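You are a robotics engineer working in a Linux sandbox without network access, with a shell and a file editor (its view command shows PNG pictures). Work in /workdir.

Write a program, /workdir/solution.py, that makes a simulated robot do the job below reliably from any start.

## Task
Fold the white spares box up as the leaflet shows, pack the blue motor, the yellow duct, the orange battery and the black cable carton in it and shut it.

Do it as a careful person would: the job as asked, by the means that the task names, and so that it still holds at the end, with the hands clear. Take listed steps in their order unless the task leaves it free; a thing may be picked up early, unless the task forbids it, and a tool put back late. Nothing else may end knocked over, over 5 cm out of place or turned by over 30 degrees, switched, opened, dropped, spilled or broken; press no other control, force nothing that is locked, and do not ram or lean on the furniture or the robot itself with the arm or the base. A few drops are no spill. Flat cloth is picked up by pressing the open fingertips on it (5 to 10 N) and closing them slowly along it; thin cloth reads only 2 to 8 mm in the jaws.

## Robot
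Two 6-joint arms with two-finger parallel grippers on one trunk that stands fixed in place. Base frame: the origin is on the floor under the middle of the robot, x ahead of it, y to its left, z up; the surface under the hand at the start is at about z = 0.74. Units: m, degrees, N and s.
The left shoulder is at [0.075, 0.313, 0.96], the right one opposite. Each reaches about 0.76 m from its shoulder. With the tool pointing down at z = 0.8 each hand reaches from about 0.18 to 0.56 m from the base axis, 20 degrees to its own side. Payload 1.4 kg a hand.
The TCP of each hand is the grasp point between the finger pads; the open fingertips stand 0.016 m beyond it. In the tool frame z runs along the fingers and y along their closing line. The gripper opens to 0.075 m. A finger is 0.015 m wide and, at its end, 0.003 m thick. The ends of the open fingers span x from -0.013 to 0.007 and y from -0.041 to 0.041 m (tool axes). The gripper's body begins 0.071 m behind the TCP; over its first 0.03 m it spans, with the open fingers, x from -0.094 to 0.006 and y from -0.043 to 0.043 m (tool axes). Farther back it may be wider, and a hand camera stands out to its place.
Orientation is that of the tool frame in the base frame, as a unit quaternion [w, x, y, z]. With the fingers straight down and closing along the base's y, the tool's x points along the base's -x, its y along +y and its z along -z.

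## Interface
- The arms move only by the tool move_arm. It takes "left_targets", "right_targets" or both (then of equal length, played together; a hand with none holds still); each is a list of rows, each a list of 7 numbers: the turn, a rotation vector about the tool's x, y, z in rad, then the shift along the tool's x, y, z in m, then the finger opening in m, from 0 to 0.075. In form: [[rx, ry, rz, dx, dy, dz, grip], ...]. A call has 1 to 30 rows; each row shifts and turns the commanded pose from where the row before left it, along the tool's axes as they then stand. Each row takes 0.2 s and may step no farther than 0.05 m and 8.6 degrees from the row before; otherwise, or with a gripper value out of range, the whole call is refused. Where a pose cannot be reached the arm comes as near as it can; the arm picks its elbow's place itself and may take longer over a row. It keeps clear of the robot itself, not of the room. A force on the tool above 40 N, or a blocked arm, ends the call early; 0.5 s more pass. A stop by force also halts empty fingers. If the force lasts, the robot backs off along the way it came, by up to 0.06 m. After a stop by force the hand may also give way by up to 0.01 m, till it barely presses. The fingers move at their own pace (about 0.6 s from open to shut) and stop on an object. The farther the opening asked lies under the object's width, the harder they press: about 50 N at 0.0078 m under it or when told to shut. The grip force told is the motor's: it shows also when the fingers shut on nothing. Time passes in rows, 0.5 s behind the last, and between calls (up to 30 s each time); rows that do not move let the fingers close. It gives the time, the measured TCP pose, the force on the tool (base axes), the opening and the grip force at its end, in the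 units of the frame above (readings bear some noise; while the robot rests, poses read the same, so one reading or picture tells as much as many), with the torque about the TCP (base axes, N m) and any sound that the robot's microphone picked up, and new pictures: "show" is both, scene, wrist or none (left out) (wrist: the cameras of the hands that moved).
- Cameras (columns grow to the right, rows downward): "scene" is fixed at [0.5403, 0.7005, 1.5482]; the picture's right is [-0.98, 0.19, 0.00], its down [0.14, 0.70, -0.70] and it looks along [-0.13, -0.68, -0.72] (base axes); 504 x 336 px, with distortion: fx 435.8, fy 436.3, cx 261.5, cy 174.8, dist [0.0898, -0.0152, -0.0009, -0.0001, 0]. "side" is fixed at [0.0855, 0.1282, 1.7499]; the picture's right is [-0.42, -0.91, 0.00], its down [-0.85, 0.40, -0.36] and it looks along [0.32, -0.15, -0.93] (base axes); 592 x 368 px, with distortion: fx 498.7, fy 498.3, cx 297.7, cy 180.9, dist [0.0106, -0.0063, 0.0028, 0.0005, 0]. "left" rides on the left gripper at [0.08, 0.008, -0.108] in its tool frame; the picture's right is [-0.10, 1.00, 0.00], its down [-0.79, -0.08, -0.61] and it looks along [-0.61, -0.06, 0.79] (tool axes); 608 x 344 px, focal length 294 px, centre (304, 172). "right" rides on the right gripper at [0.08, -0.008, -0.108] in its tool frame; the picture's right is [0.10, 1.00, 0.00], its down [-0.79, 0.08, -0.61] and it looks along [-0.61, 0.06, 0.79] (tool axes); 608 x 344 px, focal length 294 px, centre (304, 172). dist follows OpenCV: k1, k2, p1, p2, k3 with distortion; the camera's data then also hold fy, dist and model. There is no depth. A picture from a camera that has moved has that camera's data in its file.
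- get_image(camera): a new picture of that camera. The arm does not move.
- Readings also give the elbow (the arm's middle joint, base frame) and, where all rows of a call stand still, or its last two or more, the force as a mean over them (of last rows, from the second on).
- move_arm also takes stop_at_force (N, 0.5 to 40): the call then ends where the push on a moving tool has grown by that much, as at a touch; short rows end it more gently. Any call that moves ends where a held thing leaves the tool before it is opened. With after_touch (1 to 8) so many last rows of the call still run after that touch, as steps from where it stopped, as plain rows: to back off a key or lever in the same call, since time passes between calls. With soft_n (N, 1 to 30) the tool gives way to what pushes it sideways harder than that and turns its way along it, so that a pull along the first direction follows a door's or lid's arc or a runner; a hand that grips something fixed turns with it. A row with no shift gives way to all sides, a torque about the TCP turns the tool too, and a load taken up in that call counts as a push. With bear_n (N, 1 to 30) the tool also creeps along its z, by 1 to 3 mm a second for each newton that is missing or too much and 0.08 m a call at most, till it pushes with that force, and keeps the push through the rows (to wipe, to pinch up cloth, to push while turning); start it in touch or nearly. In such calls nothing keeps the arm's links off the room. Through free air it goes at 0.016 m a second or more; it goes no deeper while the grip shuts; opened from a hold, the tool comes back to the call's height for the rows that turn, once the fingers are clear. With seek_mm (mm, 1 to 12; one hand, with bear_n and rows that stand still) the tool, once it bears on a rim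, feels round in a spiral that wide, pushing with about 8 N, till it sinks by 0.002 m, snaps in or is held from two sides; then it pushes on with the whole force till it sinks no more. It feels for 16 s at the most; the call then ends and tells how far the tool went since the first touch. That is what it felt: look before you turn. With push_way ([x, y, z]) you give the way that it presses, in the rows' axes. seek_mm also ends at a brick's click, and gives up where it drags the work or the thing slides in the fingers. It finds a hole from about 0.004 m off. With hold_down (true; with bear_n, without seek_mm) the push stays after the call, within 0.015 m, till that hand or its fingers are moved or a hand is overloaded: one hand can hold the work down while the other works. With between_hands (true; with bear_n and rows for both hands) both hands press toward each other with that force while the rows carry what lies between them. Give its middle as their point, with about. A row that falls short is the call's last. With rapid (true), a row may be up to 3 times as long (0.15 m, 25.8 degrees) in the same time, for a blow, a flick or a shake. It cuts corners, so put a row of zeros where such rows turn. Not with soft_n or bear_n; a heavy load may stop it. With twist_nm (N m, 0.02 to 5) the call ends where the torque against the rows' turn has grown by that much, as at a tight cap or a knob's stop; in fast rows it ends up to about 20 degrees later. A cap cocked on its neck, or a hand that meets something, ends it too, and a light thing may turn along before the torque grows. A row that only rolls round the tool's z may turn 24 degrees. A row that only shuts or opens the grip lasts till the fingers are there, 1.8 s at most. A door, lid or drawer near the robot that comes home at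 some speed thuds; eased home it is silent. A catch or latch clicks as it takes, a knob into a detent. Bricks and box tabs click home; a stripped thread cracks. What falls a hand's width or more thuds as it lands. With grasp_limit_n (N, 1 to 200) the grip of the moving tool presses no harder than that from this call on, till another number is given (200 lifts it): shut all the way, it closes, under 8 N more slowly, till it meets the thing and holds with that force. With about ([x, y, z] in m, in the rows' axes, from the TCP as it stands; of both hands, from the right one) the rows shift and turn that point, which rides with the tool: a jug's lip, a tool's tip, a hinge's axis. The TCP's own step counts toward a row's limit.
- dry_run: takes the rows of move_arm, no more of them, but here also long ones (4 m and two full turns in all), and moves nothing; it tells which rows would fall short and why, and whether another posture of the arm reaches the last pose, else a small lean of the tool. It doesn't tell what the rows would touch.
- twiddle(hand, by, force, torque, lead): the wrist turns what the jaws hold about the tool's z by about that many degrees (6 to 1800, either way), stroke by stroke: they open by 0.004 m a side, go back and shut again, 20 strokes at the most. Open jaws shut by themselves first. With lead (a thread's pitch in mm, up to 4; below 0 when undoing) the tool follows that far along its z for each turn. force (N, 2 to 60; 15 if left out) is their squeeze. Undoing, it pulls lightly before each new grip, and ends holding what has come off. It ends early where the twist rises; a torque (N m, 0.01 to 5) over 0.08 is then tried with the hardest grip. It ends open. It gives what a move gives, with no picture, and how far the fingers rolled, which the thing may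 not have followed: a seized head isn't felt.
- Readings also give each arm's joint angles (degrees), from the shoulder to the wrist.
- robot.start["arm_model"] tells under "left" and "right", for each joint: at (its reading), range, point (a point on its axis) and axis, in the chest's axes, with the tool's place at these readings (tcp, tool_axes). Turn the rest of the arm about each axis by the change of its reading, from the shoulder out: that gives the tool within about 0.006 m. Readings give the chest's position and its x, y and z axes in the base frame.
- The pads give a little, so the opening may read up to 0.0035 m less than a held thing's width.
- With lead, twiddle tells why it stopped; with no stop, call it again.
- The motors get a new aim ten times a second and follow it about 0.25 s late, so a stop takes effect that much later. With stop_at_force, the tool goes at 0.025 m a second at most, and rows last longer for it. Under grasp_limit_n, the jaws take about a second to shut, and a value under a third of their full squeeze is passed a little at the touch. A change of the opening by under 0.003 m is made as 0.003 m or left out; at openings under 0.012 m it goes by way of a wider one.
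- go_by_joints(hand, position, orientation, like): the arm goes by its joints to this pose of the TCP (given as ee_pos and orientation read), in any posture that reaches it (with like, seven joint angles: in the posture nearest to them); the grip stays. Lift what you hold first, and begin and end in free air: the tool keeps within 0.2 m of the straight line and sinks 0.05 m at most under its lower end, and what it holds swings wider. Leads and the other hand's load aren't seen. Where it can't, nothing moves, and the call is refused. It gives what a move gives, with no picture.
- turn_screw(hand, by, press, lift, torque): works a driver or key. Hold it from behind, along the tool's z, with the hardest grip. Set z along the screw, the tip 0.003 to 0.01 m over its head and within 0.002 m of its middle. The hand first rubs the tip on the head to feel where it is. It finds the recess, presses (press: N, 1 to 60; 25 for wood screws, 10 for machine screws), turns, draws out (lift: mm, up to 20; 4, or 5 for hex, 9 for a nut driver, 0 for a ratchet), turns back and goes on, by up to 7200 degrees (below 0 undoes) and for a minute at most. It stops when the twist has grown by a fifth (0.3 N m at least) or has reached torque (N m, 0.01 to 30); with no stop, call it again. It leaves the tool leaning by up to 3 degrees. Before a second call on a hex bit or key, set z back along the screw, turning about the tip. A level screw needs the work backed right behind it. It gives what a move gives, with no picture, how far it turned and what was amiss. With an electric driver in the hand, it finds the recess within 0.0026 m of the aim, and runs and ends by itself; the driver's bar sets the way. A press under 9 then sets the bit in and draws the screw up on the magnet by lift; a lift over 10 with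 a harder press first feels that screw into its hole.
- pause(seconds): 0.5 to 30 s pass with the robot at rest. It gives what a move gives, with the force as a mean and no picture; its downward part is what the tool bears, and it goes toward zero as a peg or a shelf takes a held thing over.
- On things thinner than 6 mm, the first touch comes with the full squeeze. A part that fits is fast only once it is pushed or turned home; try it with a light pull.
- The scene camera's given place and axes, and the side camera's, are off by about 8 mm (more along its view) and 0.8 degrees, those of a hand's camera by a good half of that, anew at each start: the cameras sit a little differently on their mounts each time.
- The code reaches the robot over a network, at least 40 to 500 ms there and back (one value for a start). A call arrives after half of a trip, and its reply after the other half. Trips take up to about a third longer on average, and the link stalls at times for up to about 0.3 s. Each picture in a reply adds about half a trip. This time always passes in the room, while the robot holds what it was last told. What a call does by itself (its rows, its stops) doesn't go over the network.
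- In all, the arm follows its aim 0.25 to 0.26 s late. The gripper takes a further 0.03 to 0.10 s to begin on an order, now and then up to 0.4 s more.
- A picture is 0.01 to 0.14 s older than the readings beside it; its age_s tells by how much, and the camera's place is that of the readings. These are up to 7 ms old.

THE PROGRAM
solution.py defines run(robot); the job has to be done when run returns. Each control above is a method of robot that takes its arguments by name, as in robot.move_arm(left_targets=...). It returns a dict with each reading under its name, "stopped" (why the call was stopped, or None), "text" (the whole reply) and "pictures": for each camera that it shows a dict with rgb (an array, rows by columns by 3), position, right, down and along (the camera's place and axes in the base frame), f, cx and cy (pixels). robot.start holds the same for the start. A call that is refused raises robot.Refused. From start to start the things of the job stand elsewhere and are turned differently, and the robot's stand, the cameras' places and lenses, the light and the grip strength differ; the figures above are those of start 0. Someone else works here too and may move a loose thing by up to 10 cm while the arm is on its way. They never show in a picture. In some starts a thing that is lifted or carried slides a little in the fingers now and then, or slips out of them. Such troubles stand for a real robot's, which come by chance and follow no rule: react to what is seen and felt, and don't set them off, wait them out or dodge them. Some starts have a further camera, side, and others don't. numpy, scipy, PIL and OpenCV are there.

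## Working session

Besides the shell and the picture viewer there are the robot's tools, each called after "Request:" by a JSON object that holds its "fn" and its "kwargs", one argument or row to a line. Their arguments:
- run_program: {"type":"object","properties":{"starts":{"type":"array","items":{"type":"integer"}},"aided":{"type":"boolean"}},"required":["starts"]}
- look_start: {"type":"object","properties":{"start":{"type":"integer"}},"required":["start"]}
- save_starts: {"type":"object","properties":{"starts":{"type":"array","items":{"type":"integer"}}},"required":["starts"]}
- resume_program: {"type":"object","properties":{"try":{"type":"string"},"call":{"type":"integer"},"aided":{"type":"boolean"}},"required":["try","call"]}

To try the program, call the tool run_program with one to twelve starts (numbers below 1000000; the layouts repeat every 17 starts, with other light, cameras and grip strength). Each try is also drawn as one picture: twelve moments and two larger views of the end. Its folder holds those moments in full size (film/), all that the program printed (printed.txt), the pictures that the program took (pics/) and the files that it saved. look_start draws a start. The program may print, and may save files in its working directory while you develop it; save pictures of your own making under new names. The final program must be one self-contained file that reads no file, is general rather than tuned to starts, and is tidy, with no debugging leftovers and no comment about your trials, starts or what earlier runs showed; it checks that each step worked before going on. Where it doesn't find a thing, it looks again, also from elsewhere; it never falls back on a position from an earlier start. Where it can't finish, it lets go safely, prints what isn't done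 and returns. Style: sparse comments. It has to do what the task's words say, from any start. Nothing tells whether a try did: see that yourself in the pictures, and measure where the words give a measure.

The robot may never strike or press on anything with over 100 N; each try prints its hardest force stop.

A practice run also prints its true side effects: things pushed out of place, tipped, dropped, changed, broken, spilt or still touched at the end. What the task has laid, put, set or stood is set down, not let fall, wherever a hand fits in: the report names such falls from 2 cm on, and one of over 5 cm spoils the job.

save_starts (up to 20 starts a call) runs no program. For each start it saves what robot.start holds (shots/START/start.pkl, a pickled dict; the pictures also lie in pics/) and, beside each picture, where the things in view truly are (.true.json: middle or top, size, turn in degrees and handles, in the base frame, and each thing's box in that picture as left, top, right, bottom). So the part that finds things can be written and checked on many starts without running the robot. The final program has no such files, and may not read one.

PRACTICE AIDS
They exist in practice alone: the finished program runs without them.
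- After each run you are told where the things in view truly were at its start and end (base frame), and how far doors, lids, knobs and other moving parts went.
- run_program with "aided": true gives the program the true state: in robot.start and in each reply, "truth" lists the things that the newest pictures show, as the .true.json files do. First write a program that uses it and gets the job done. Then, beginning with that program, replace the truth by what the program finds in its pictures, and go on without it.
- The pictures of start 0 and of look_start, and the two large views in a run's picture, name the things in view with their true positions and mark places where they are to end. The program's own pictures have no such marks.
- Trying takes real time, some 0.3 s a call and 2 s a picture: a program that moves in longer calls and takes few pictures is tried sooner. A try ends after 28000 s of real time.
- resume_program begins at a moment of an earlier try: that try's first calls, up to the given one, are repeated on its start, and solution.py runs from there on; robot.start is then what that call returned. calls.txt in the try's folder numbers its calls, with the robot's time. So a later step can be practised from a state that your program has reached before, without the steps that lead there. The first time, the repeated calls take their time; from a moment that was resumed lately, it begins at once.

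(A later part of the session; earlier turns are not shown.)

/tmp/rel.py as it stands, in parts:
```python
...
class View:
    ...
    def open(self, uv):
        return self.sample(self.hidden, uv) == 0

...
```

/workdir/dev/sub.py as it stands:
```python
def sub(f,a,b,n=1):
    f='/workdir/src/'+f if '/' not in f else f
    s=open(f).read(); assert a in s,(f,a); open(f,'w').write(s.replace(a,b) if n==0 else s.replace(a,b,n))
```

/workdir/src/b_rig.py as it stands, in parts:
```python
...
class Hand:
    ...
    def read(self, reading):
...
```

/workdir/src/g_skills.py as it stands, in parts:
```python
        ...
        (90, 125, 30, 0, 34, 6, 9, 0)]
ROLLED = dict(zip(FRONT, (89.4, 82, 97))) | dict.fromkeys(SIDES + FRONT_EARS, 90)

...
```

```bash
cd /workdir; cat src/h_job.py; cat dev/dbg.py
```

```text
# ---- carrying the parts ----

def sight(rig, hand, name):
    if rig.rehearsing:
        return rig.parts[name]
    rig.pause(0.5)
    part = find_part(rig, [rig.view(camera) for camera in (*rig.eyes, hand.name)], name)
    rig.parts[name] = part or seek(rig, name)
    rig.expect(part, f'the {name} is not where it was')
    return part


def fit_in(rig, hand):
    """Rehearses whether the fingers and their load fit between the box's walls and what is packed."""
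    if rig.rehearsing:
        balls = np.vstack([*hand.body()[:2], np.c_[at(hand.pose(), hand.load[:, :3]), hand.load[:, 3]]])
        balls = balls[balls[:, 2] > TABLE + 12]
        things = [rig.box, *(Part(name, rig.box.pose @ pose) for name, pose in rig.packed.items())]
        rig.need(0.3 + min((thing.distance(balls[:, :3]) - balls[:, 3]).min() for thing in things) / 5, 'the fingers would not fit')


def pick(rig, name, hand, yaw, lean):
    was = rig.parts[name]
    width = was.size[1]
    grip = tool(at(was.pose, 7 * Z), yaw, lean)
    rig.travel({hand: up(grip @ shift(0, 0, -35), 35, min(width + 36, 75)), rig.other(hand): wide(rig.other(hand))})
    part = sight(rig, hand, name)
    moved = where(part.pose) - where(was.pose)
    rig.expect(np.hypot(*moved[:2]) < 15 and (part.round or abs(wrap(moved[2], 180)) < 12), f'the {name} has moved')
    grip = shift(*moved[:2], 0) @ grip
    rig.held = name
    close_in(rig, hand, up(grip, 30))
    rig.move({hand: [grip]}, 100)
    fit_in(rig, hand)
    rig.squeeze(hand, width - 7)
    rig.expect(-4.5 < hand.gap - width < 5, f'the fingers missed the {name}')
    points = Part(name, inv(tool(7 * Z, 0, lean))).points()
    hand.load = np.c_[points, np.zeros(len(points))]
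    return grip


def boxed(rig, pose):
    return (np.abs(at(inv(rig.box.pose), pose[:3, 3])[:2]) < (95, 52)).all()


def put(rig, hand, name, end):
    """Carries a part low and sets it down; in the box, round ones are then drawn clear of where the wings come down."""
    inside = boxed(rig, end)
    lift(rig, hand, height=56 if inside or boxed(rig, hand.goal.pose) else 25)
    rig.travel({hand: up(end, 56 if inside else 25)})
    rig.settle(hand)
    rig.expect(hand.gap > hand.grip + 2, f'the {name} has slipped out')
    rig.move({hand: [up(end, 8)]}, 80)
    rig.move({hand: [Way(end, None, -1.5 * Z)]}, 30)
    NOTE(rig, 'down', (hand.pose() - end)[:3, 3], hand.gap)
    rig.expect((hand.pose() - end)[2, 3] < 13, f'something is under the {name}')
    fit_in(rig, hand)
    if inside and rig.parts[name].round:
        rig.move({hand: [Way(shift(6 * unit((rig.box.pose - end)[:3, 3] * (1, 1, 0))) @ end, None, -0.5 * Z)]}, 30)
    rig.move({hand: [hand.goal._replace(grip=KINDS[name].size[1] + 9)]}, 30)
    hand.load = np.zeros((0, 4))
    lift(rig, hand)


def carry(rig, name, hand, yaw, lean, target):
    start = pick(rig, name, hand, yaw, lean)
    try:
        put(rig, hand, name, target @ tool(7 * Z, 0, lean))
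    except Trouble:
        if len(hand.load) and hand.gap > hand.grip + 2 and not rig.rehearsing:
            put(rig, hand, name, start)
        raise
    rig.parts[name], rig.held = Part(name, target), None


def takes(rig, name, leans):
    """Hands and angles with which a part can be picked up, easy ones first; the jaws turn a bar that lies askew between them."""
    part, hard = rig.parts[name], []
    for lean in leans:
        for hand in sorted(rig.hands, key=lambda h: -h.side * part.pose[1, 3]):
            ahead = heading(part.pose[:3, 3] - hand.shoulder)
            along = ahead + wrap(where(part.pose)[2] - ahead, 180)
            yaws = ([ahead + a for a in (0, 25, -25, 50, -50, 80, -80)] if part.round else
                    [a + b for b in (0, 15, -15, 30, -30) for a in (along, along + 180)])
            how = rig.choose(pick, [(name, hand, yaw, lean) for yaw in yaws])
            if how and rig.rehearse(pick, *how)[0] > 0.7 and gist(how) not in rig.failed:
                yield how
            elif how:
                hard.append(how)
    yield from hard


def handy(rig, name):
    """Whether a part can be picked up and lifted over the walls."""
    above = at(rig.parts[name].pose, 63 * Z)
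    return any(hand.slack(Way(tool(above, yaw, lean))) > 4 for _, hand, yaw, lean in takes(rig, name, (10, 0, 20)))


def pack(rig, name):
    x, y, yaw = KINDS[name].berth
    ends, turns = ((x, -x), (0, 180, 20, -20, 160, 200)) if rig.parts[name].round else ((x,), (0, 180))
    berths = [rig.box.pose @ shift(x, y, CARD) @ turn(Z, yaw + more) for more in turns for x in ends]
    rig.do(carry, ((*take, berth) for take in takes(rig, name, (10, 0, 20, 30)) for berth in berths))
    part = sight(rig, min(rig.hands, key=lambda h: abs(h.goal.pose[1, 3])), name)
    pose = inv(rig.box.pose) @ part.pose
    NOTE(rig, 'packed', where(pose))
    rig.expect(boxed(rig, part.pose), f'the {name} is not in the box')
    rig.packed[name] = pose
    del rig.parts[name]


def park(rig, name, balls):
    """Sets a part down on bare table, clear of the balls; tells whether it could."""
    part, clear = rig.parts[name], np.ones(GRID.shape[:2], np.uint8)
    for ball, square in zip(balls, (balls[:, 3] + 12) ** 2 - (balls[:, 2] - TABLE - part.size[2]).clip(0) ** 2):
        if square > 0:
            cv2.circle(clear, tuple(map(int, cell(ball)[::-1])), round(np.sqrt(square) / CELL), 0, -1)
    spare = np.min([CELL * cv2.distanceTransform(clear, cv2.DIST_L2, 5), rig.room.apart - 15, apart_from(rig.box) - 10]
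                   + [apart_from(other) - 20 for other in rig.parts.values() if other is not part], 0) - part.size[0] / 2
    free = rig.room.bare & rig.room.bears(FLOOR, 15 + part.size[0] / 2) & (spare > 5)

    def ways():
        for take in takes(rig, name, (10, 0, 20, 30, -20, 40, 48, -30)):
            hand, places = take[1], GRID[::4, ::4][free[::4, ::4]]
            reach = np.linalg.norm(places - hand.shoulder[:2], axis=1)
            cost = np.abs(reach - 340) + 0.6 * np.linalg.norm(places - part.pose[:2, 3], axis=1) - 4 * spare[cell(places)].clip(0, 20)
            for place in places[np.argsort(cost + 1e4 * (reach > 470))][:min(25, (reach <= 470).sum())]:
                yield *take, spot(*place, heading(place - hand.shoulder[:2]))

    how = rig.choose(carry, ways())
    if how:
        rig.attempt(carry, how)
    return bool(how)


# ---- the job ----

TRIES = 24
Step = namedtuple('Step', 'what done skill homes')


def stale(rig, place, within):
    """Whether the step has been begun three times with the box about there."""
    return sum(np.hypot(*(place - old)[:2]) < within and abs(wrap(place[2] - old[2])) < within / 3 for old in rig.tried) > 2


def stations(rig, homes, again):
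    """Places for the box about those that suit a step, the nearest first; stale ones come last, if at all."""
    now = where(rig.box.pose)
    offsets = (np.array(list(np.ndindex(17, 5, 5))) - (8, 2, 2)) * (11, 28, 10)
    places = np.vstack([home + offsets for home in homes])
    cost = np.linalg.norm(np.tile(offsets, (len(homes), 1)) * (1, 1, 2.5), axis=1)
    cost += 0.3 * np.linalg.norm(np.c_[places[:, :2] - now[:2], 2.5 * wrap(places[:, 2] - now[2])], axis=1)
    old = np.array([stale(rig, place, 40) for place in places])
    return [spot(*places[k]) for k in np.argsort(cost + 1e4 * old) if again or not old[k]]


def advance(rig, step):
    """Does a step where the box stands, or moves the box toward a place where it can be done."""
    def there(rig, station):
        stand(rig, station)
        step.skill(rig)

    now = where(rig.box.pose)
    here = any(abs(wrap(home[2] - now[2])) < 32 for home in step.homes) and rig.rehearse(step.skill)[0]
    here *= 0.1 if stale(rig, now, 22) else 1
    places = stations(rig, step.homes, not here) if here < (0.35 if rig.tried else 0.65) else []
    rig.tried = rig.tried + [now] * (not rig.rehearsing)
    for _ in range(4):
        how = rig.choose(there, [(place,) for place in places])
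        if how is None or rig.rehearse(there, *how)[0] < here + 0.15:
            break
        move = mover(rig, *how)
        if move:
            NOTE(rig, 'move to', where(how[0]), move[0].__name__, move[1][1:])
            rig.attempt(*move)
            return look(rig)
        places = [place for place in places if np.abs(place - how[0])[:2, 3].max() > 25]
    if not here:
        raise Cramped(f'there is no room to {step.what}')
    NOTE(rig, step.what, here)
    step.skill(rig)


def fold_in_thought(rig):
    rig.parts = {}
    for step in FOLDING[max(rig.stage - 1, 0):]:
        for _ in range(6):
            if step.homes and not step.done(rig):
                advance(rig, step)


def make_room(rig):
    """Parks the parts that would be in the way of the folding, or lie too far off to be packed."""
    balls = np.vstack([np.zeros((1, 4)), *rig.rehearse(fold_in_thought)[1]])
    awkward = [name for name, part in rig.parts.items()
               if name in JOB[rig.stage].what or (part.distance(balls[:, :3]) - balls[:, 3]).min() < 10 or not handy(rig, name)]
    NOTE(rig, 'awkward', awkward)
    for name in 2 * awkward:
        if name in awkward and park(rig, name, balls):
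            NOTE(rig, 'parked', name, where(rig.parts[name].pose))
            awkward.remove(name)
    rig.tidy = True


def bent(least, *names):
    return lambda rig: min(rig.box.angles[name] for name in names) >= least


ACROSS, ALONG = [(392, 10, -90), (392, 10, 90)], [(390, -10, 0)]
FOLDING = [
    Step('make room', lambda rig: rig.tidy, make_room, None),
    Step('raise the sides', bent(88, *SIDES), fold_sides, [(392, 10, -90), (425, 10, 90)]),
    *(Step(f'fold in the ears of the {side}', bent(85, *ears(side)), lambda rig, side=side: rig.do(fold_ears, [(side, 0), (side, 15), (side, 28)]),
           ACROSS) for side in SIDES),
    Step('roll in the front wall', bent(70, *FRONT), fold_front, [(410, 20, -18)]),
    Step('raise the lid', bent(22, 'back wall'), raise_lid, ALONG),
    Step('fold the left wing', bent(85, WINGS[0]), lambda rig: rig.do(fold_wing, [(WINGS[0], a) for a in (24, 30, 18)]), [(436, -55, 0)]),
    Step('fold the right wing', bent(85, WINGS[1]), lambda rig: rig.do(fold_wing, [(WINGS[1], a) for a in (30, 24, 36)]), [(365, -30, 32)]),
    Step('fold the flap', bent(40, 'flap'), lambda rig: rig.do(fold_flap, [(35,), (25,), (45,)]), [(380, 0, -15)])]
JOB = [
    Step('find the box and the parts', lambda rig: len(rig.parts) == len(KINDS), survey, None),
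    *FOLDING,
    *(Step(f'pack the {name}', lambda rig, name=name: name in rig.packed, partial(pack, name=name), [(385, 30, -75)]) for name in KINDS),
    Step('shut the lid', lambda rig: tucked(rig.box, 8), shut_lid, [(372, -25, 15)])]


def let_go(rig):
    """Eases off, opens the fingers and draws both hands back."""
    order = sorted(rig.hands, key=lambda h: h.goal.force[2], reverse=True)
    for hand in order:
        rig.anchor(hand)
    for hand in order:
        pose, grip = hand.pose(), min(hand.gap + 14 * (hand.gap > hand.grip + 0.5), 75)
        back = pose @ shift(0, 0, -40)
        for way in (Way(pose, grip), back, up(back, 40).pose):
            with suppress(Trouble):
                if pose[2, 3] < TABLE + 160:
                    rig.move({hand: [way if isinstance(way, Way) else hand.pose(hand.nearest(way))]}, 100)
        hand.load = np.zeros((0, 4))
    rig.held = None


def finish(rig, step):
    """Works at a step till it is seen to be done; tells whether it is."""
    trouble, rig.failed, rig.tried = None, [], []
    for _ in range(TRIES):
        try:
            if trouble and rig.stage:
                look(rig)
                if isinstance(trouble, Cramped):
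                    make_room(rig)
            MARK(rig)
            if step.done(rig):
                return True
            trouble = None
            flat_flap = step is JOB[-1] and rig.box.angles['flap'] < 22 and not tucked(rig.box, 16)
            advance(rig, FOLDING[-1] if flat_flap else step) if step.homes else step.skill(rig)
        except Trouble as error:
            trouble = error
            print(f'Trying to {step.what}: {trouble}.')
            let_go(rig)
    return False


def run(robot):
    rig = RESUMED(robot)
    while rig.stage < len(JOB) and finish(rig, JOB[rig.stage]):
        rig.stage += 1
    with suppress(Trouble):
        rig.travel({hand: wide(hand) for hand in rig.hands})
    undone = [step.what for step in JOB[rig.stage:]]
    print('Not done: ' + ', '.join(undone) + '.' if undone else 'The box is folded, packed and shut.')

import pickle, os, sys, glob, time as _time
np.set_printoptions(precision=1, suppress=True, linewidth=200)
PARTS_ = ['left side', 'right side', 'left front ear', 'right front ear', 'left back ear', 'right back ear', 'front wall', 'wall top', 'inner wall', 'back wall', 'lid', 'left lid wing', 'right lid wing', 'lid flap']
MINE = {p: p.replace('lid wing', 'wing').replace('lid flap', 'flap') for p in PARTS_}
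SHORT = dict(zip(MINE.values(), 'LS RS LF RF LB RB FW WT IW BW LID LW RW FL'.split()))
TRUTH = {}; WHY = []; SCORES = {}; ROUGH = {}; STEPS = []; DBG = dict(calls=0, log=None, cheat=False)
def log(*a):
    if DBG['log'] is None: DBG['log'] = open('log.txt', 'w', buffering=1)
    print(*a, file=DBG['log'])
_print = print
def print(*a, file=None, **k):
    _print(*a, file=file, **k)
    if file is None: log('>>', *a)
def note(reply):
    for t in reply.get('truth') or []: TRUTH[t['name']] = dict(t, when=reply['time'])
def debug(rig):
    r = rig.reply; note(r)
    for line in r['text'].splitlines():
        if not re.match(r'(time|(left|right)_[a-z_ ]*|(left|right) joints allow[^:]*|chest \w+|stopped[^:]*|stops so far):', line) and 'mean' not in line[:60]: log('  !', r['time'], line[:260])
    if r['stopped']: log("  ! stopped", r['time'], r["stopped"][:120])
def angles():
    return {MINE[p]: TRUTH['white spares box ' + p]['now'] for p in PARTS_ if 'white spares box ' + p in TRUTH}
def true_box():
    b = TRUTH['white spares box']
    return Box(spot(b['centre'][0] * 1000, b['centre'][1] * 1000, b['yaw']), angles())
def pack_views(views):
    return [(v.name, v.picture, [(q, g) for h, q, g in v.arms]) for v in views]
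def fmt(v):
    if isinstance(v, Hand): return v.name
    if isinstance(v, (tuple, list)): return '(' + ' '.join(map(fmt, v)) + ')'
    if isinstance(v, (float, np.floating)): return f'{v:.2f}' if abs(v) <= 1 else f'{v:.1f}'
    return str(v)
def NOTE(rig, label, *values):
    if not rig.rehearsing: log(' ', rig.reply['time'], label, *map(fmt, values))
def PRESSED(rig, presses):
    if not rig.rehearsing: NOTE(rig, 'pressed', *[h.touch() - w.pose[:3, 3] for h, w in presses.items()])
class _P(pickle.Pickler):
    def persistent_id(s, o):
        if o is DBG.get('robot'): return 'robot'
        if isinstance(o, type) and globals().get(o.__name__) is o and o.__name__ in ('Rig', 'Hand', 'Way', 'Box', 'Room', 'Part', 'View'): return o.__name__
class _U(pickle.Unpickler):
    def persistent_load(s, k): return DBG.get('robot') if k == 'robot' else globals()[k]
def save(name, thing):
    with open(name, 'wb') as f: _P(f).dump(thing)
def load(name):
    with open(name, 'rb') as f: return _U(f).load()
def key(r): return '%07.1f_%d' % (r['time'], round(1e4 * sum(r['left_ee_pos']) + 3e4 * sum(r['right_ee_pos'])))
def SURVEY(rig, views):
    save('survey.pkl', dict(start=rig.robot.start, views=pack_views(views), truth=TRUTH))
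def MARK(rig):
    if rig.stage:
        save(f'state_{key(rig.reply)}.pkl', (rig, TRUTH))
        if DBG.get('stage') != rig.stage: log('==', rig.reply['time'], 'stage', rig.stage, JOB[rig.stage].what, '| cpu', round(_time.process_time()))
        if rig.stage == 1 and 'white spares box' in TRUTH and DBG.get('stage') != 1:
            DBG['gauge'] = rig.gauge = rig.box.pose @ inv(true_box().pose)
            log('  box', where(rig.box.pose), 'off', where(rig.box.pose) - where(true_box().pose), 'near/right', rig.room.near, rig.room.right, SCORES)
            for n, p in rig.parts.items():
                if n in TRUTH: log('  ', n, where(p.pose), 'off', p.pose[:2, 3] - at(rig.gauge, 1000 * np.array(TRUTH[n]['centre']))[:2], 0 if p.round else round(wrap(where(p.pose)[2] - TRUTH[n]['yaw'], 180)))
        DBG['stage'] = rig.stage
        if rig.stage >= DBG.get('stop', 99): raise SystemExit
def RESUMED(robot):
    DBG['robot'] = robot; note(robot.start)
    if robot.start['time'] > 0:
        rig, truth = load(min(sorted(glob.glob('/workdir/runs/*/state_*_*.pkl'))[::-1], key=lambda f: np.abs(np.array(f[:-4].split('_')[-2:], float) - np.array(key(robot.start).split('_'), float)) @ (20, 1))); TRUTH.update(truth); DBG['stage'] = -1; rig.fixed = getattr(rig, 'fixed', ROLLED if rig.stage > 5 else ())
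    else:
        rig = Rig(robot); rig.reply = robot.start
    return rig
def LOOKED(rig, views, guess, box, share):
    t = rig.reply['time']
    for v in views: note(dict(truth=getattr(v, 'truth', None), time=t))
    rig.swept = []
    save('look_%07.1f.pkl' % t, (rig, pack_views(views), guess, box, TRUTH))
    text = f'  {t} look {where(box.pose)} share {share:.2f}'
    if 'white spares box' in TRUTH and hasattr(rig, 'gauge'):
        true = true_box(); true = true.moved(rig.gauge @ true.pose); a = angles()
        fresh = lambda n: any(TRUTH.get('white spares box ' + p, {}).get('when', -9) >= t - 0.1 for p in PARTS_ if MINE[p] == n)
        text += f' off {where(inv(true.pose) @ box.pose)} ' + ' '.join(f'{SHORT[n]} {box.angles[n]:.0f}/{a.get(n, np.nan):.0f}' + '?' * (not fresh(n)) for n in box.angles if n in rig.doubt or abs(box.angles[n] - a.get(n, 0)) > 3)
        if DBG['cheat'] and (np.abs(where(inv(true.pose) @ box.pose)).max() > 4 or any(fresh(n) and abs(box.angles[n] - a[n]) > 4 for n in a)):
            box = (true if np.abs(where(inv(true.pose) @ box.pose)).max() > 4 else box).bent(box.angles | {n: a[n] for n in a if fresh(n)}); text += ' CHEAT'
    else:
        text += ' ' + ' '.join(f'{SHORT[n]} {box.angles[n]:.0f}' for n in box.angles if n in rig.doubt or abs(box.angles[n] - guess.angles[n]) > 3)
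    log(text)
    return box
def PEEKED(rig, views):
    t = rig.reply['time']; rig.swept = []
    save('peek_%07.1f.pkl' % t, (rig, pack_views(views), rig.box, rig.box, TRUTH))
    if 'white spares box' in TRUTH and hasattr(rig, 'gauge'):
        off = where(inv(rig.gauge @ true_box().pose) @ rig.box.pose)
        if np.abs(off).max() > 4: log('  ', t, 'PEEK box off', off)
_view = Rig.view
def _view_with_truth(self, name, picture=None):
    if picture is None:
        r = self.robot.get_image(camera=name); note(dict(r, time=self.reply['time'])); picture = r['pictures'][name]
    return _view(self, name, picture)
Rig.view = _view_with_truth
_run = run
def run(robot):
    try: _run(robot)
    except SystemExit: print('debug stop')
    except Exception:
        import traceback; log(traceback.format_exc()); raise
_debug, _send = debug, Rig.send
def debug(rig):
    _debug(rig)
    if DBG.get('trace'):
        a = angles(); b = TRUTH['white spares box']
        log('     ', rig.reply['time'], [round(1000 * v) for v in b['centre']], b['yaw'], b['tilt'], *[f'{SHORT[n]}={a[n]:.1f}' for n in NAMES if n in a and SHORT[n] in DBG['trace'].split() and TRUTH['white spares box ' + next(p for p in PARTS_ if MINE[p] == n)]['when'] == rig.reply['time']], *[h.push() for h in rig.hands if h.name in DBG['trace']])
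def _split_send(self, steps, jolts=0, **options):
    n = DBG.get('split') or 10 ** 6
    for i in range(0, len(steps), n): _send(self, steps[i:i + n], jolts, **options)
Rig.send = _split_send
_MARK = MARK
def MARK(rig):
    _MARK(rig); DBG['marks'] = DBG.get('marks', 0) + 1
    if DBG['marks'] > DBG.get('most', 999): raise SystemExit
```

```bash
cd /workdir; cat src/b_rig.py
```

```text
Way = namedtuple('Way', 'pose grip force torque', defaults=(None, np.zeros(3), np.zeros(3)))


def as_way(way):
    return way if isinstance(way, Way) else Way(way)


def up(way, height, grip=None):
    way = as_way(way)
    return Way(shift(0, 0, height) @ way.pose, way.grip if grip is None else grip)


def gist(how):
    return [round(v / 12) if isinstance(v, float) else v for v in how if not isinstance(v, (list, np.ndarray))]


def play(force):
    """How far the readings run ahead of a loaded fingertip."""
    return np.array([2.2, 2.2, 0.7]) * force / np.hypot(np.linalg.norm(force), 2.5) + np.array([0.28, 0.28, 0.1]) * force


class Hand:
    """One arm. Its poses are those of the point between the fingertips, as it truly lies."""

    def __init__(self, name, reading):
        self.name = name
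        self.side = 1 if name == 'left' else -1
        self.shoulder = SHOULDER * [1, -self.side, 1]
        self.aim = None
        self.read(reading)
        self.mount = inv(links(self.side, self.q)[-1] @ shift(TCP_TO_TIP)) @ lens(reading['pictures'][name])
        self.correct(np.zeros(18))
        self.load = np.zeros((0, 4))
        self.grip = min(self.gap, 75)
        self.rest(self.motors)

    def read(self, reading):
        w, *xyz = reading[self.name + '_orientation']
        R = Rotation.from_quat([*xyz, w]).as_matrix()
        self.q = self.motors = solve(self.side, frame(R, 1000 * np.array(reading[self.name + '_ee_pos'])))
        if self.aim is not None:
            self.q = self.motors - BACKLASH * np.tanh((self.aim - self.motors) / 0.12)
        self.gap = 1000 * reading[self.name + '_finger_gap']
        self.force = np.array(reading[self.name + '_force'])

    def correct(self, errors):
        """Takes in the joints' offsets and how far the arm's foot and the camera lie off their places."""
        self.offsets = errors[:6] + (0.3, 1.3, 0, 0, 0.3, 0)
        self.foot = shift(self.shoulder) @ nudge(errors[6:12] + (0, 0, 0, 0, -1.1, 0)) @ shift(-self.shoulder)
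        self.camera = self.mount @ nudge(errors[12:])

    def rest(self, aim):
        self.aim, self.goal = aim, Way(self.pose(), self.grip)

    def pose(self, q=None):
        q = self.q if q is None else q
        return self.foot @ links(self.side, q + self.offsets + droop(q))[-1] @ shift(TCP_TO_TIP)

    def eye(self, q=None):
        return self.pose(q) @ self.camera

    def body(self, q=None, gap=None):
        q = self.q if q is None else q
        return body([self.foot @ T for T in links(self.side, q + self.offsets + droop(q))], self.gap if gap is None else gap)

    def told(self, q=None, gap=None):
        """The arm where its aim lies; this is what the robot keeps clear of itself."""
        aim = self.aim if q is None else q + self.aim - self.q
        return np.vstack(body(links(self.side, aim), self.gap if gap is None else gap)[:6])

    def joints(self, pose):
        q = solve(self.side, inv(self.foot) @ pose @ shift(-TCP_TO_TIP)) - self.offsets
        return q - droop(q - droop(q))

    def slack(self, way):
        q = self.joints(way.pose)
        return min(margin(q), margin(q + self.bias(way, q)) + 2) if way.force.any() else margin(q)

    def nearest(self, pose):
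        """Joint angles that come near a pose, be it in reach or not."""
        for lean in range(0, 45, 3):
            along = np.cross(pose[:3, 3] - self.shoulder, Z)
            q = self.joints(turn(unit(along), lean, pose[:3, 3]) @ pose)
            if q[2] > LIMITS[2, 0] + 4 and q[3] < LIMITS[3, 1] - 2:
                break
        return np.clip(q, LIMITS[:, 0] + 1.5, LIMITS[:, 1] - 1.5)

    def bias(self, way, q):
        """How far the soft joints' aims must lie off q to press as the way asks."""
        J = jacobian(self.side, q)
        return J.T @ np.r_[way.force, way.torque] / STIFFNESS + np.degrees(np.linalg.solve(J, np.r_[play(way.force), 0, 0, 0]))

    def touch(self, point=(0, 0, 0)):
        """Where a point of the fingertips lies under the present load."""
        return at(self.pose(), point) - play(self.push())

    def push(self):
        """The force that the fingertips put on the world, from how far the joints have given way."""
        J = jacobian(self.side, self.q)[:3].T / (STIFFNESS * STICK)[:, None]
        return np.linalg.lstsq(J, (self.aim - self.q) / STICK, rcond=None)[0]

    def lead(self, ways):
        """Joint aims that run ahead of the ways by what the joints' friction holds back."""
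        last = self.joints(self.goal.pose)
        ahead = np.clip(self.aim - last - self.bias(self.goal, last), -1.5 * STICK, 1.5 * STICK)
        aims = []
        for way in ways:
            q = self.joints(way.pose)
            ahead += np.clip(np.abs(q - last) / 0.25, 0, 1) * (np.sign(q - last) * STICK - ahead)
            aims.append(q + ahead + self.bias(way, q))
            last = q
        return aims

    def trimmed(self):
        """The joint aim that should take out the present error in free air."""
        error = self.joints(self.goal.pose) - self.q
        sign = np.sign(error)
        ahead = sign * np.clip(sign * (self.aim - self.q), 0.8 * STICK, 2.5 * STICK)
        return np.where(np.abs(error) > 0.08, self.q + error + ahead, self.aim)

    def step(self, aim):
        return inv(links(self.side, self.aim)[-1]) @ links(self.side, aim)[-1]

    def row(self, aim, grip):
        aim = np.clip(aim, LIMITS[:, 0] + 0.1, LIMITS[:, 1] - 0.1)
        step, self.aim, self.grip = self.step(aim), aim, grip
        return [round(float(v), 7) for v in (*np.radians(spin(step)), *step[:3, 3] / 1000, np.clip(grip, 0, 75) / 1000)]


class Rig:
    """The robot, with what it knows of the room, the box and the parts."""

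    def __init__(self, robot):
        self.robot, self.reply = robot, robot.start
        self.left, self.right = self.hands = [Hand(name, robot.start) for name in ('left', 'right')]
        self.eyes = {name: lens(picture) for name, picture in robot.start['pictures'].items() if name not in ('left', 'right')}
        self.room = self.box = None
        self.parts, self.packed, self.held = {}, {}, None
        self.stage, self.tidy = 0, False
        self.doubt, self.fixed, self.heard = (), (), ''
        self.rehearsing, self.ease, self.swept = False, 1, []
        self.failed, self.tried = [], []

    def other(self, hand):
        return self.left if hand is self.right else self.right

    def facing(self, crease):
        """The hand on whose side a panel lies."""
        return self.left if crease[1, 1] > 0 else self.right

    def take(self, reply):
        for hand in self.hands:
            hand.read(reply)
        self.heard += ' '.join(re.findall(r'heard.*', reply['text']))
        self.reply = reply
        debug(self)
        return reply

    def pause(self, seconds):
        if not self.rehearsing:
            self.take(self.robot.pause(seconds=seconds))

    def view(self, name, picture=None):
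        picture = picture or self.robot.get_image(camera=name)['pictures'][name]
        hand = next((h for h in self.hands if h.name == name), None)
        view = View(name, picture, hand.eye() if hand else self.eyes[name])
        view.hand, view.q = hand, hand and hand.q
        view.arms = [(h, h.q, h.gap) for h in self.hands]
        view.hide()
        return view

    def send(self, steps, jolts=0, **options):
        """Plays steps of {hand: (joint aim, grip)}. A stop drops both hands' aims; after a jolt they are taken up again."""
        while steps:
            moving = list(steps[0])
            rows, sent = {h: [] for h in moving}, [{h: (h.aim, h.grip) for h in self.hands}]
            while steps and len(sent) <= 30 and list(steps[0]) == moving:
                gone = [h.step(steps[0][h][0]) for h in moving]
                parts = 1 + int(max(max(np.linalg.norm(T[:3, 3]) / 48, np.linalg.norm(spin(T)) / 8.3) for T in gone))
                step = steps.pop(0) if parts == 1 else {h: (h.aim + (q - h.aim) / parts, g) for h, (q, g) in steps[0].items()}
                for h in moving:
                    rows[h].append(h.row(*step[h]))
                sent.append(sent[-1] | step)
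            try:
                reply = self.take(self.robot.move_arm(**{h.name + '_targets': rows[h] for h in moving}, show='none', **options))
            except self.robot.Refused as refusal:
                for h in moving:
                    h.aim, h.grip = sent[0][h]
                raise Trouble(str(refusal))
            if reply['stopped'] or 'now the measured' in reply['text']:
                row = re.search(r'row (\d+)', reply['stopped'] or '')
                for h in self.hands:
                    h.aim = h.motors
                if not jolts:
                    raise Trouble(reply['stopped'] or 'the arm was stopped')
                jolts, row = jolts - 1, int(row[1]) if row else len(sent)
                steps = [{h: (h.aim + t * (q - h.aim), g) for h, (q, g) in sent[row - 1].items()}
                         for t in np.linspace(0, 1, 11)[1:]] + sent[row:] + steps
            elif short := re.search(r'out of reach.*?row (\d+)', reply['text']):
                for h in moving:
                    h.aim, h.grip = sent[int(short[1]) - 1][h]
                raise Trouble('the arm fell short')

    def anchor(self, hand):
        """Sets a hand's aim where the hand is, whatever has become of the aim."""
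        q = np.clip(hand.motors, LIMITS[:, 0] + 2, LIMITS[:, 1] - 2)
        pose = links(hand.side, q)[-1]
        with suppress(self.robot.Refused):
            self.take(self.robot.go_by_joints(hand=hand.name, position=(pose[:3, 3] / 1000).tolist(), like=list(self.reply[hand.name + '_joint angles']),
                                              orientation=np.roll(Rotation.from_matrix(pose[:3, :3]).as_quat(), 1).tolist()))
            hand.aim = q
        hand.rest(hand.aim)

    def move(self, paths, speed=120):
        """Plays ways for one hand or, in step, for both."""
        ways = {h: [h.goal] for h in paths}
        for step in zip(*paths.values()):
            ends, count = dict(zip(paths, map(as_way, step))), 1
            for h, b in ends.items():
                a = ways[h][-1]
                b = ends[h] = b._replace(grip=a.grip if b.grip is None else b.grip)
                gone = inv(a.pose) @ b.pose
                far = np.linalg.norm(gone[:3, 3]) + 2.5 * np.linalg.norm(b.force - a.force)
                count = max(count, far / (0.2 * speed), abs(b.grip - a.grip) / max(0.2 * speed, 12),
                            np.linalg.norm(spin(gone)) / min(7, 0.12 * speed))
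            count = int(np.ceil(count / (6 if self.rehearsing else 1) - 0.05))
            for h, b in ends.items():
                a = ways[h][-1]
                ways[h] += [Way(blend(a.pose, b.pose, t), *(u + t * (v - u) for u, v in zip(a[1:], b[1:])))
                            for t in np.arange(1, count + 1) / count]
        for h, path in ways.items():
            self.need(min(map(h.slack, path[1:])) / 5, f'the {h.name} hand cannot reach so far')
        if self.rehearsing:
            for step in list(zip(*ways.values()))[1:]:
                self.imagine(dict(zip(paths, step)))
        else:
            aims = [zip(h.lead(path[1:]), [way.grip for way in path[1:]]) for h, path in ways.items()]
            pressing = any(way.force.any() or way.torque.any() for path in ways.values() for way in path)
            self.send([dict(zip(paths, step)) for step in zip(*aims)], jolts=3 if pressing else 0)
        for h in paths:
            h.goal = ways[h][-1]

    def settle(self, *hands, within=1.5):
        for _ in range(0 if self.rehearsing else 4):
            off = [h for h in hands if np.linalg.norm((h.pose() - h.goal.pose)[:3, 3]) > within]
            if off:
                self.send([{h: (h.trimmed(), h.grip) for h in off}])

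    def squeeze(self, hand, grip, limit=200):
        if not self.rehearsing:
            self.send([{hand: (hand.aim, grip)}], jolts=3, grasp_limit_n=limit)
        hand.goal = hand.goal._replace(grip=grip)

    def clearance(self, postures, working=False):
        """The least room round hands in these (joint angles, opening); working fingers may touch the box and the table."""
        bodies = {h: np.vstack(h.body(*postures.get(h, ()))[:6]) for h in self.hands}
        told = {h: h.told(*postures.get(h, ())) for h in self.hands}
        apart = between(*(balls[2 * len(FINGER):] * (1, 1, 1, 1.2) for balls in told.values()))
        gaps = [between(*bodies.values()) + 8, max(apart, 4.6 + 0.07 * apart)]
        for h in postures:
            gaps.append((from_trunk(told[h][:, :3]) - told[h][:, 3]).min() - 13)
            balls = np.r_[np.c_[at(h.pose(postures[h][0]), h.load[:, :3]), h.load[:, 3]], bodies[h]]
            gaps.append(self.room_round(balls))
            balls = balls[len(h.load) + 2 * len(FINGER):] if working else balls
            heights = balls[:, 2] - TABLE - (0 if self.room else 70)
            if self.box:
                heights = np.minimum(heights, self.box.distance(balls[:, :3], self.doubt if working else ()))
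            gaps.append((heights - balls[:, 3]).min())
        return min(gaps)

    def room_round(self, balls):
        points = balls[:, :3]
        apart = [from_trunk(points)]
        apart += [thing.distance(points) for name, thing in [('', self.room), *self.parts.items()] if thing and name != self.held]
        if self.rehearsing:
            self.swept = [*self.swept, balls[balls[:, 2] - balls[:, 3] < TABLE + 40]]
        return (np.min(apart, axis=0) - balls[:, 3]).min()

    def need(self, ease, what):
        """Ease is 1 for ample room and 0 for none; a rehearsal asks for some to spare."""
        self.ease = min(self.ease, ease)
        if ease < (0.2 if self.rehearsing else 0):
            raise Trouble(what)

    def expect(self, fact, what):
        if not (fact or self.rehearsing):
            raise Trouble(what)

    def imagine(self, ways):
        for h, way in ways.items():
            h.q, h.gap = h.joints(way.pose), way.grip
            h.aim = h.q + h.bias(way, h.q) if way.force.any() else h.q
            self.need(way.pose[2, 3] > TABLE + 6 or self.room.bears(way.pose[:3, 3]), 'a finger would miss the table')
        self.need(self.clearance({h: (h.q, h.gap) for h in ways}, working=True) / 15, 'an arm would come too near something')

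    def rehearse(self, skill, *how):
        """Goes through a skill in thought only; gives its ease and what it would sweep over."""
        kept = [(thing, copy(vars(thing))) for thing in (self, *self.hands)]
        self.rehearsing, self.ease, self.swept = True, 1, []
        self.parts, self.packed = copy(self.parts), copy(self.packed)
        try:
            skill(self, *how)
            return self.ease, self.swept
        except Trouble as trouble:
            WHY.append(str(trouble))
            return 0, self.swept
        finally:
            for thing, state in kept:
                vars(thing).update(state)

    def choose(self, skill, ways):
        """The first way in which a skill would go with ease, else the easiest, else None."""
        best, most, wanted = None, 0, 0.85
        for how in ways:
            trust = 0.3 ** self.failed.count(gist(how))
            ease = trust > most and trust * self.rehearse(skill, *how)[0]
            if ease > most:
                best, most = how, ease
            wanted -= 0.05 if ease and trust == 1 else 0.005 * bool(most)
            if most >= wanted:
                break
        return best

    def do(self, skill, ways=((),)):
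        how = self.choose(skill, ways)
        if how is None:
            raise Trouble(f'there is no room to {skill.__name__.replace("_", " ")}')
        self.attempt(skill, how)

    def attempt(self, skill, how):
        """A way that goes wrong is noted, so that another is preferred next time."""
        try:
            skill(self, *how)
        except Trouble:
            self.failed = self.failed + [gist(how)]
            raise

    def route(self, ends, height):
        """Joint angles and openings that take the hands up to a height, over and down to their ends, if all is clear."""
        corners = {}
        for h, end in ends.items():
            high = [h.nearest(up(T, TABLE + height - T[2, 3]).pose) if T[2, 3] < TABLE + height else h.joints(T)
                    for T in (h.goal.pose, end.pose)]
            grips = 2 * [h.goal.grip] + 2 * [h.goal.grip if end.grip is None else end.grip]
            corners[h] = np.c_[[h.joints(h.goal.pose), *high, h.joints(end.pose)], grips]
        path = [{h: c[0] for h, c in corners.items()}]
        for leg in range(3):
            gone = [inv(h.pose(c[leg, :6])) @ h.pose(c[leg + 1, :6]) for h, c in corners.items()]
            count = max(max(np.linalg.norm(T[:3, 3]) / 40, np.linalg.norm(spin(T)) / 6.3) for T in gone)
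            count = 2 * int(np.ceil(count - 0.02) + (leg == 1))
            path += [{h: c[leg] + (c[leg + 1] - c[leg]) * (i + 1) / count for h, c in corners.items()} for i in range(count)]
        room = lambda i: self.clearance({h: (v[:6], v[6]) for h, v in path[i].items()})
        first, last = room(0), room(-1)
        for i in np.random.default_rng(0).permutation(len(path)):
            if room(i) < min(12, first - 2 + 3 * i, last - 2 + 3 * (len(path) - 1 - i)):
                return None
        return {h: [Way(h.pose(step[h][:6]), step[h][6]) for step in path[2::2]] for h in ends}

    def travel(self, ends):
        """Takes hands through free air."""
        ends = {h: as_way(end) for h, end in ends.items()}
        for h, end in ends.items():
            self.need(h.slack(end) / 5, f'the {h.name} hand cannot reach so far')
        if self.rehearsing:
            self.imagine({h: end._replace(grip=h.goal.grip if end.grip is None else end.grip) for h, end in ends.items()})
            for h, end in ends.items():
                h.goal = Way(end.pose, h.gap)
            return
        for h in ends:
            if np.abs(h.aim - h.motors).max() > 2.5:
                NOTE(self, 'ADRIFT', h, h.aim - h.motors)
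                self.anchor(h)
        for height in (0, 66, 80, 100, 130, 160, 200, 240, 280):
            route = self.route(ends, height)
            if route:
                return self.move(route, 240)
        if len(ends) == 1:
            raise Trouble('there is no free way for the hand')
        for h in sorted(ends, key=lambda h: h.side * (h.goal.pose - ends[h].pose)[1, 3]):
            self.travel({h: ends[h]})
```

```bash
cd /workdir; cat src/f_survey.py
```

```text
# ---- finding the blank, and learning from it where the cameras and the fingertips truly lie ----

HAND_ERROR = np.array([1, 1, 1, 3.5, 1.2, 2, 12, 10, 6, 0.3, 0.4, 0.1, 4, 4, 5, 0.5, 0.5, 0.5])
EYE_ERROR = np.array([8, 8, 12, 0.8, 0.8, 0.8])
PEEPS = [(-40, 90, 190, -30, 20, 0), (0, 150, 120, 0, 10, -30), (20, 70, 130, -80, 10, 0), (-30, 10, 150, -60, 30, 15),
         (-10, 80, 120, 50, 0, -10), (30, 130, 110, -100, 30, 0), (-20, -20, 130, -15, 5, -10), (50, 60, 170, -20, 30, 0)]


def slid(box, x):
    return box.moved(box.pose @ shift(x[0], x[1], 0) @ turn(Z, x[2]))


def find_blank(views):
    """The flat blank as each fixed camera has it, if any shows it."""
    found = []
    for view in views:
        for box in search([view], Box(spot(400, 0)), range(0, 360, 5))[:3]:
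            x, _ = refine([view], lambda x: (slid(box, x), [view.eye]), np.zeros(3), np.array([10., 10, 5]), (6, 4, 2))
            found.append((support(view, slid(box, x))[1].sum(), slid(box, x)))
    score, box = max(found, key=lambda pair: pair[0])
    return box if score > 110 else None


def fingertips(views):
    """The pixels of the two open fingertips, which stand still in the hand's pictures."""
    bright = cv2.GaussianBlur(np.max([view.rgb.max(2) for view in views], axis=0), (0, 0), 0.6)
    tips = []
    for u, v in views[0].pixels(at(views[0].hand.pose(views[0].q), OPEN_TIPS)).astype(int):
        window = cv2.resize(bright[v - 30:v + 40, u - 35:u + 35], None, fx=8, fy=8)
        dark = window < (np.percentile(window[-150:], 10) + np.median(window[:100])) / 2
        labels = cv2.connectedComponents(np.uint8(dark))[1]
        rows, columns = np.nonzero(labels == np.bincount(labels[-1][dark[-1]], minlength=2).argmax())
        end = (rows > rows.min() + 8) & (rows < rows.min() + 32)
        tips.append(((columns[end].mean() + 0.5) / 8 + u - 35.5, rows.min() / 8 + v - 30.5))
    return np.array(tips)


OPEN_TIPS = np.array([(9.5, -39, 0), (9.5, 39, 0)])


def lined_up(view, box):
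    """The camera's pose, tilted and panned so that the blank lies near its edges in the picture."""
    found = edges(view, box)
    shifts = np.array(list(np.ndindex(21, 21))) * 5. - 50
    uv = found.uv + shifts[:, None]
    inside, outside = (view.sample(view.white, uv + s * found.normals) for s in (-5, 5))
    u, v = shifts[np.nan_to_num((inside - outside) / (inside + 20)).clip(-0.2, 0.3).sum(1).argmax()]
    return view.eye @ turn(np.array([v, -u, 0]) / view.focal[0], np.degrees(1))


def calibrate(rig, views, blank):
    told, shares = dict(rig.eyes), {rig.left: slice(3, 21), rig.right: slice(21, 39)}
    own = {hand: [view for view in views if view.hand is hand] for hand in rig.hands}
    tips = {hand: fingertips(own[hand]) for hand in rig.hands}

    def model(x):
        for hand, share in shares.items():
            hand.correct(x[share])
        rig.eyes = {name: eye @ nudge(error) for (name, eye), error in zip(told.items(), x[39:].reshape(-1, 6))}
        return slid(blank, x), [view.hand.eye(view.q) if view.hand else rig.eyes[view.name] for view in used]

    def tip_misses():
        return np.ravel([2 * (own[hand][0].pixels(OPEN_TIPS, hand.camera) - tips[hand]) for hand in rig.hands])

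    sigma = np.r_[20, 20, 3, HAND_ERROR, HAND_ERROR, np.tile(EYE_ERROR, len(told))]
    used = [view for view in views if not view.hand]
    x, _ = refine(used, model, np.zeros(len(sigma)), sigma, (14, 10, 6, 3, 2), tip_misses)
    box = slid(blank, x)
    for hand, share in shares.items():
        for view in own[hand]:
            start = lined_up(view, box)
            refine([view], lambda e: (box, [start @ nudge(e)]), np.zeros(6), np.array([15., 15, 15, 3, 3, 3]), (16, 10, 6, 3))
        weights = [max(support(view, box)[1].sum(), 0) / 100 for view in own[hand]]

        def off(errors):
            hand.correct(errors)
            gone = [inv(view.eye) @ hand.eye(view.q) for view in own[hand]]
            return np.r_[np.ravel([w * np.r_[T[:3, 3] / 4, spin(T)] for T, w in zip(gone, weights)]), errors / HAND_ERROR / 2]

        x[share] = least_squares(off, np.zeros(18), loss='cauchy').x
    used = views
    x, _ = refine(used, model, x, sigma, (8, 5, 3, 2, 2), tip_misses)
    rig.box = slid(blank, x)
    for hand in rig.hands:
        hand.goal = Way(hand.pose(), hand.grip)
    for view in views:
        view.hide()
    return x


def wide(hand):
    return Way(tool((240, 480 * hand.side, 950), 0, 10), 75)


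def survey(rig):
    views = [rig.view(name, rig.robot.start['pictures'][name]) for name in rig.eyes]
    for out in (0, 110):
        rig.travel({h: shift(0, out * h.side, 0) @ wide(h).pose for h in rig.hands})
        views += [rig.view(name) for name in rig.eyes]
        blank = find_blank(views)
        if blank:
            break
    rig.expect(blank, 'the flat box is not to be seen')
    middle = np.clip(at(blank.pose, (0, 45, 0)), (330, -60, TABLE), (410, 60, TABLE))
    for hand in rig.hands:
        for x, y, z, yaw, lean, roll in PEEPS:
            pose = tool(middle + (x, y * hand.side, z), yaw * hand.side, lean, roll * hand.side)
            rig.travel({hand: Way(hand.pose(hand.nearest(pose)), 75), rig.other(hand): wide(rig.other(hand))})
            rig.pause(0.5)
            views.append(rig.view(hand.name))
        views += [rig.view(name) for name in rig.eyes]
    SURVEY(rig, views)
    calibrate(rig, views, blank)
    rig.room = Room(views, rig.box)
    for name in reversed(KINDS):
        rig.parts[name] = find_part(rig, views, name) or seek(rig, name)
    rig.room = Room(views, rig.box, rig.parts.values())


def seek(rig, name):
    """Looks for a part from more places."""
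    for x, y in ((330, 300), (330, -300), (460, 250), (460, -250), (300, 120), (300, -120), (280, 420), (280, -420)):
        hand = rig.left if y > 0 else rig.right
        rig.travel({hand: hand.pose(hand.nearest(tool((x, y, TABLE + 210), 0, 10))), rig.other(hand): wide(rig.other(hand))})
        rig.pause(0.5)
        part = find_part(rig, [rig.view(camera) for camera in (*rig.eyes, hand.name)], name)
        if part:
            return part
    raise Trouble(f'the {name} is not to be seen')


# ---- seeing how the box stands ----

SPANS = {'side': (0, 110), 'ear': (-60, 120), 'wall': (0, 100), 'top': (0, 90), 'lid': (-5, 100), 'wing': (0, 110), 'flap': (-40, 110)}
SPRUNG = [dict(zip(names, angles)) for names, states in ((TOP, [(52, 52, 65), (52, 52, 30), (53, 55, -15), (51, 36, 55), (38, 12, 55)]),
                                                         (FRONT, [(20, 2, 0), (50, 20, 3), (50, 50, 55), (89, 82, 97)])) for angles in states]
LOOKOUTS = [(-60, 230, 165, -25, 15, -12), (-90, 280, 200, -30, 15, -12), (-90, 340, 240, -35, 20, -15), (-90, 420, 240, -45, 25, -15)]


def lookout(rig, hand, first):
    for x, y, z, yaw, lean, roll in LOOKOUTS[first:]:
        place = (np.clip(rig.box.pose[0, 3] + x, 285, 380), y * hand.side + rig.box.pose[1, 3].clip(-40, 40), TABLE + z)
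        q = hand.nearest(tool(place, yaw * hand.side, lean, roll * hand.side))
        if rig.clearance({hand: (q, 0), rig.other(hand): (rig.other(hand).joints(wide(rig.other(hand)).pose), 0)}) > 40:
            break
    return Way(hand.pose(q), 0)


def credit(views, box):
    """For each panel, how many of its edges the pictures bear out, less those that they gainsay, and how many they show."""
    panels, marks = map(np.concatenate, zip(*(support(view, box, 2) for view in views)))
    return np.bincount(panels, marks, len(NAMES)), np.bincount(panels, minlength=len(NAMES))


def borne_out(views, box):
    marks, counts = credit(views, box)
    return marks.sum() / (counts.sum() + 20)


def fitted_box(rig, views, box, radii):
    """The box, moved and bent to fit the pictures."""
    eyes = [view.hand.eye(view.q) if view.hand else rig.eyes[view.name] for view in views]
    loose = [8 if name in rig.doubt else 0.1 if name in rig.fixed else 1.5 for name in box.angles]
    sigma = np.r_[12, 12, 4, loose, np.tile([0.5, 0.5, 0.5, 0.1, 0.1, 0.1], len(views))]

    def model(x):
        bent = box.bent({name: angle + more for (name, angle), more in zip(box.angles.items(), x[3:])})
        return slid(bent, x), [eye @ nudge(error) for eye, error in zip(eyes, x[17:].reshape(-1, 6))]

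    return model(refine(views, model, np.zeros(len(sigma)), sigma, radii)[0])[0]


def sighted(rig, views, guess):
    """The box that fits the pictures best, beginning from a guess, and the share of its edges that they bear out."""
    box = fitted_box(rig, views, guess, (9, 5, 3))
    for name in rig.doubt:
        marks, counts = credit(views, box)
        if marks[NAMES.index(name)] < 0.75 * counts[NAMES.index(name)] + 2:
            bent = [box.bent({name: angle}) for angle in range(*SPANS[name.split()[-1]], 5)]
            best = max(bent, key=lambda box: credit(views, box)[0].sum())
            box = max(box, fitted_box(rig, views, best, (5, 3)), key=lambda box: credit(views, box)[0].sum())
    box = fitted_box(rig, views, box, (2,))
    return box, borne_out(views, box)


def seen_box(rig, views, guess):
    """The same from more guesses: folds may have sprung back, and the box may have been moved."""
    curled = {name for name in ('lid', 'wall top') if name in rig.doubt and guess.angles[name] > 40}
    guesses = [guess] + [guess.bent(angles) for angles in SPRUNG if curled & set(angles)]
    found = [sighted(rig, views, guess) for guess in guesses]
    for guess in guesses:
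        if max(share for _, share in found) < 0.6:
            found += [sighted(rig, views, rough) for rough in search(views, guess, where(guess.pose)[2] + np.arange(-60, 61, 5))[:2]]
    return max(found, key=lambda pair: np.sum(credit(views, pair[0]), 1) @ (1, -0.3))


def approach(rig, ends):
    """Takes hands to where their work begins, and sees that nobody has moved the box meanwhile."""
    rig.travel(ends)
    if not rig.rehearsing and 'moved' not in rig.failed:
        views = [rig.view(name) for name in (*rig.eyes, *(hand.name for hand in ends))]
        PEEKED(rig, views)
        box = fitted_box(rig, views, rig.box, (7, 4, 2))
        x, y, yaw = where(inv(rig.box.pose) @ box.pose)
        if np.hypot(x, y) > 6.5 or abs(yaw) > 2.5 or borne_out(views, box) < 0.1:
            rig.failed = rig.failed + ['moved']
            raise Trouble('the box is not where it was')


def look(rig):
    if rig.rehearsing:
        rig.doubt = ()
        return
    found = []
    for first in (0, 2):
        rig.travel({hand: lookout(rig, hand, first) for hand in rig.hands})
        rig.pause(0.5)
        views = [rig.view(name) for name in (*rig.eyes, 'left', 'right')]
        found.append(seen_box(rig, views, rig.box))
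        found[-1] = LOOKED(rig, views, rig.box, *found[-1]), found[-1][1]
        if found[-1][1] > 0.45:
            break
        rig.doubt = [name for name in NAMES[1:] if name not in rig.fixed]
    box, share = max(found, key=lambda pair: pair[1])
    rig.expect(share > 0.25, 'the box cannot be made out')
    rig.box, rig.doubt = box, ()
    for name in rig.parts:
        rig.parts[name] = find_part(rig, views, name) or rig.parts[name]
```

```bash
cd /workdir; export OMP_NUM_THREADS=1 OPENBLAS_NUM_THREADS=1; python3 - <<'E'
exec(open('/workdir/dev/sub.py').read())
sub('g_skills.py', "(89.4, 82, 97)", "(89.4, 89, 90)")
sub('f_survey.py', "(89, 82, 97)", "(89, 86, 93)")
E
grep -n "ROLLED =\|(89, 86" src/*.py; ./mk.sh; cat dev/sum.py; timeout 200 python3 dev/fake.py 0 16 | tail -5; cp -r src bak/src_2350; python3 release.py /workdir/bak/release_2350.py
```

```text
src/f_survey.py:138:                                                         (FRONT, [(20, 2, 0), (50, 20, 3), (50, 50, 55), (89, 86, 93)])) for angles in states]
src/g_skills.py:369:ROLLED = dict(zip(FRONT, (89.4, 89, 90))) | dict.fromkeys(SIDES + FRONT_EARS, 90)
import sys,glob,re
for d in sorted(glob.glob(f'/workdir/runs/{sys.argv[1]}_start*'), key=lambda d:int(d.split('start')[1])):
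    try: L=open(d+'/log.txt').read().splitlines()
    except OSError: print(d,'no log'); continue
    st=[l for l in L if l.startswith('==')]
    print(d.split('/')[-1],'| stages', ' '.join(l.split()[3]+'@'+l.split()[1].split('.')[0] for l in st), '|', L[-1][:60])
    last=None
    for l in L:
        if ('>> Trying' in l or '!' in l[:4] and 'click' not in l or 'PEEK' in l or 'Error' in l) and l!=last: print('     ',l[:150]); last=l
0 time 665 calls 327 cpu 24 {'moves': 9}
16 time 680 calls 337 cpu 44 {'parks': 1, 'moves': 9}
undefined set()
2082 lines; longest 156
```

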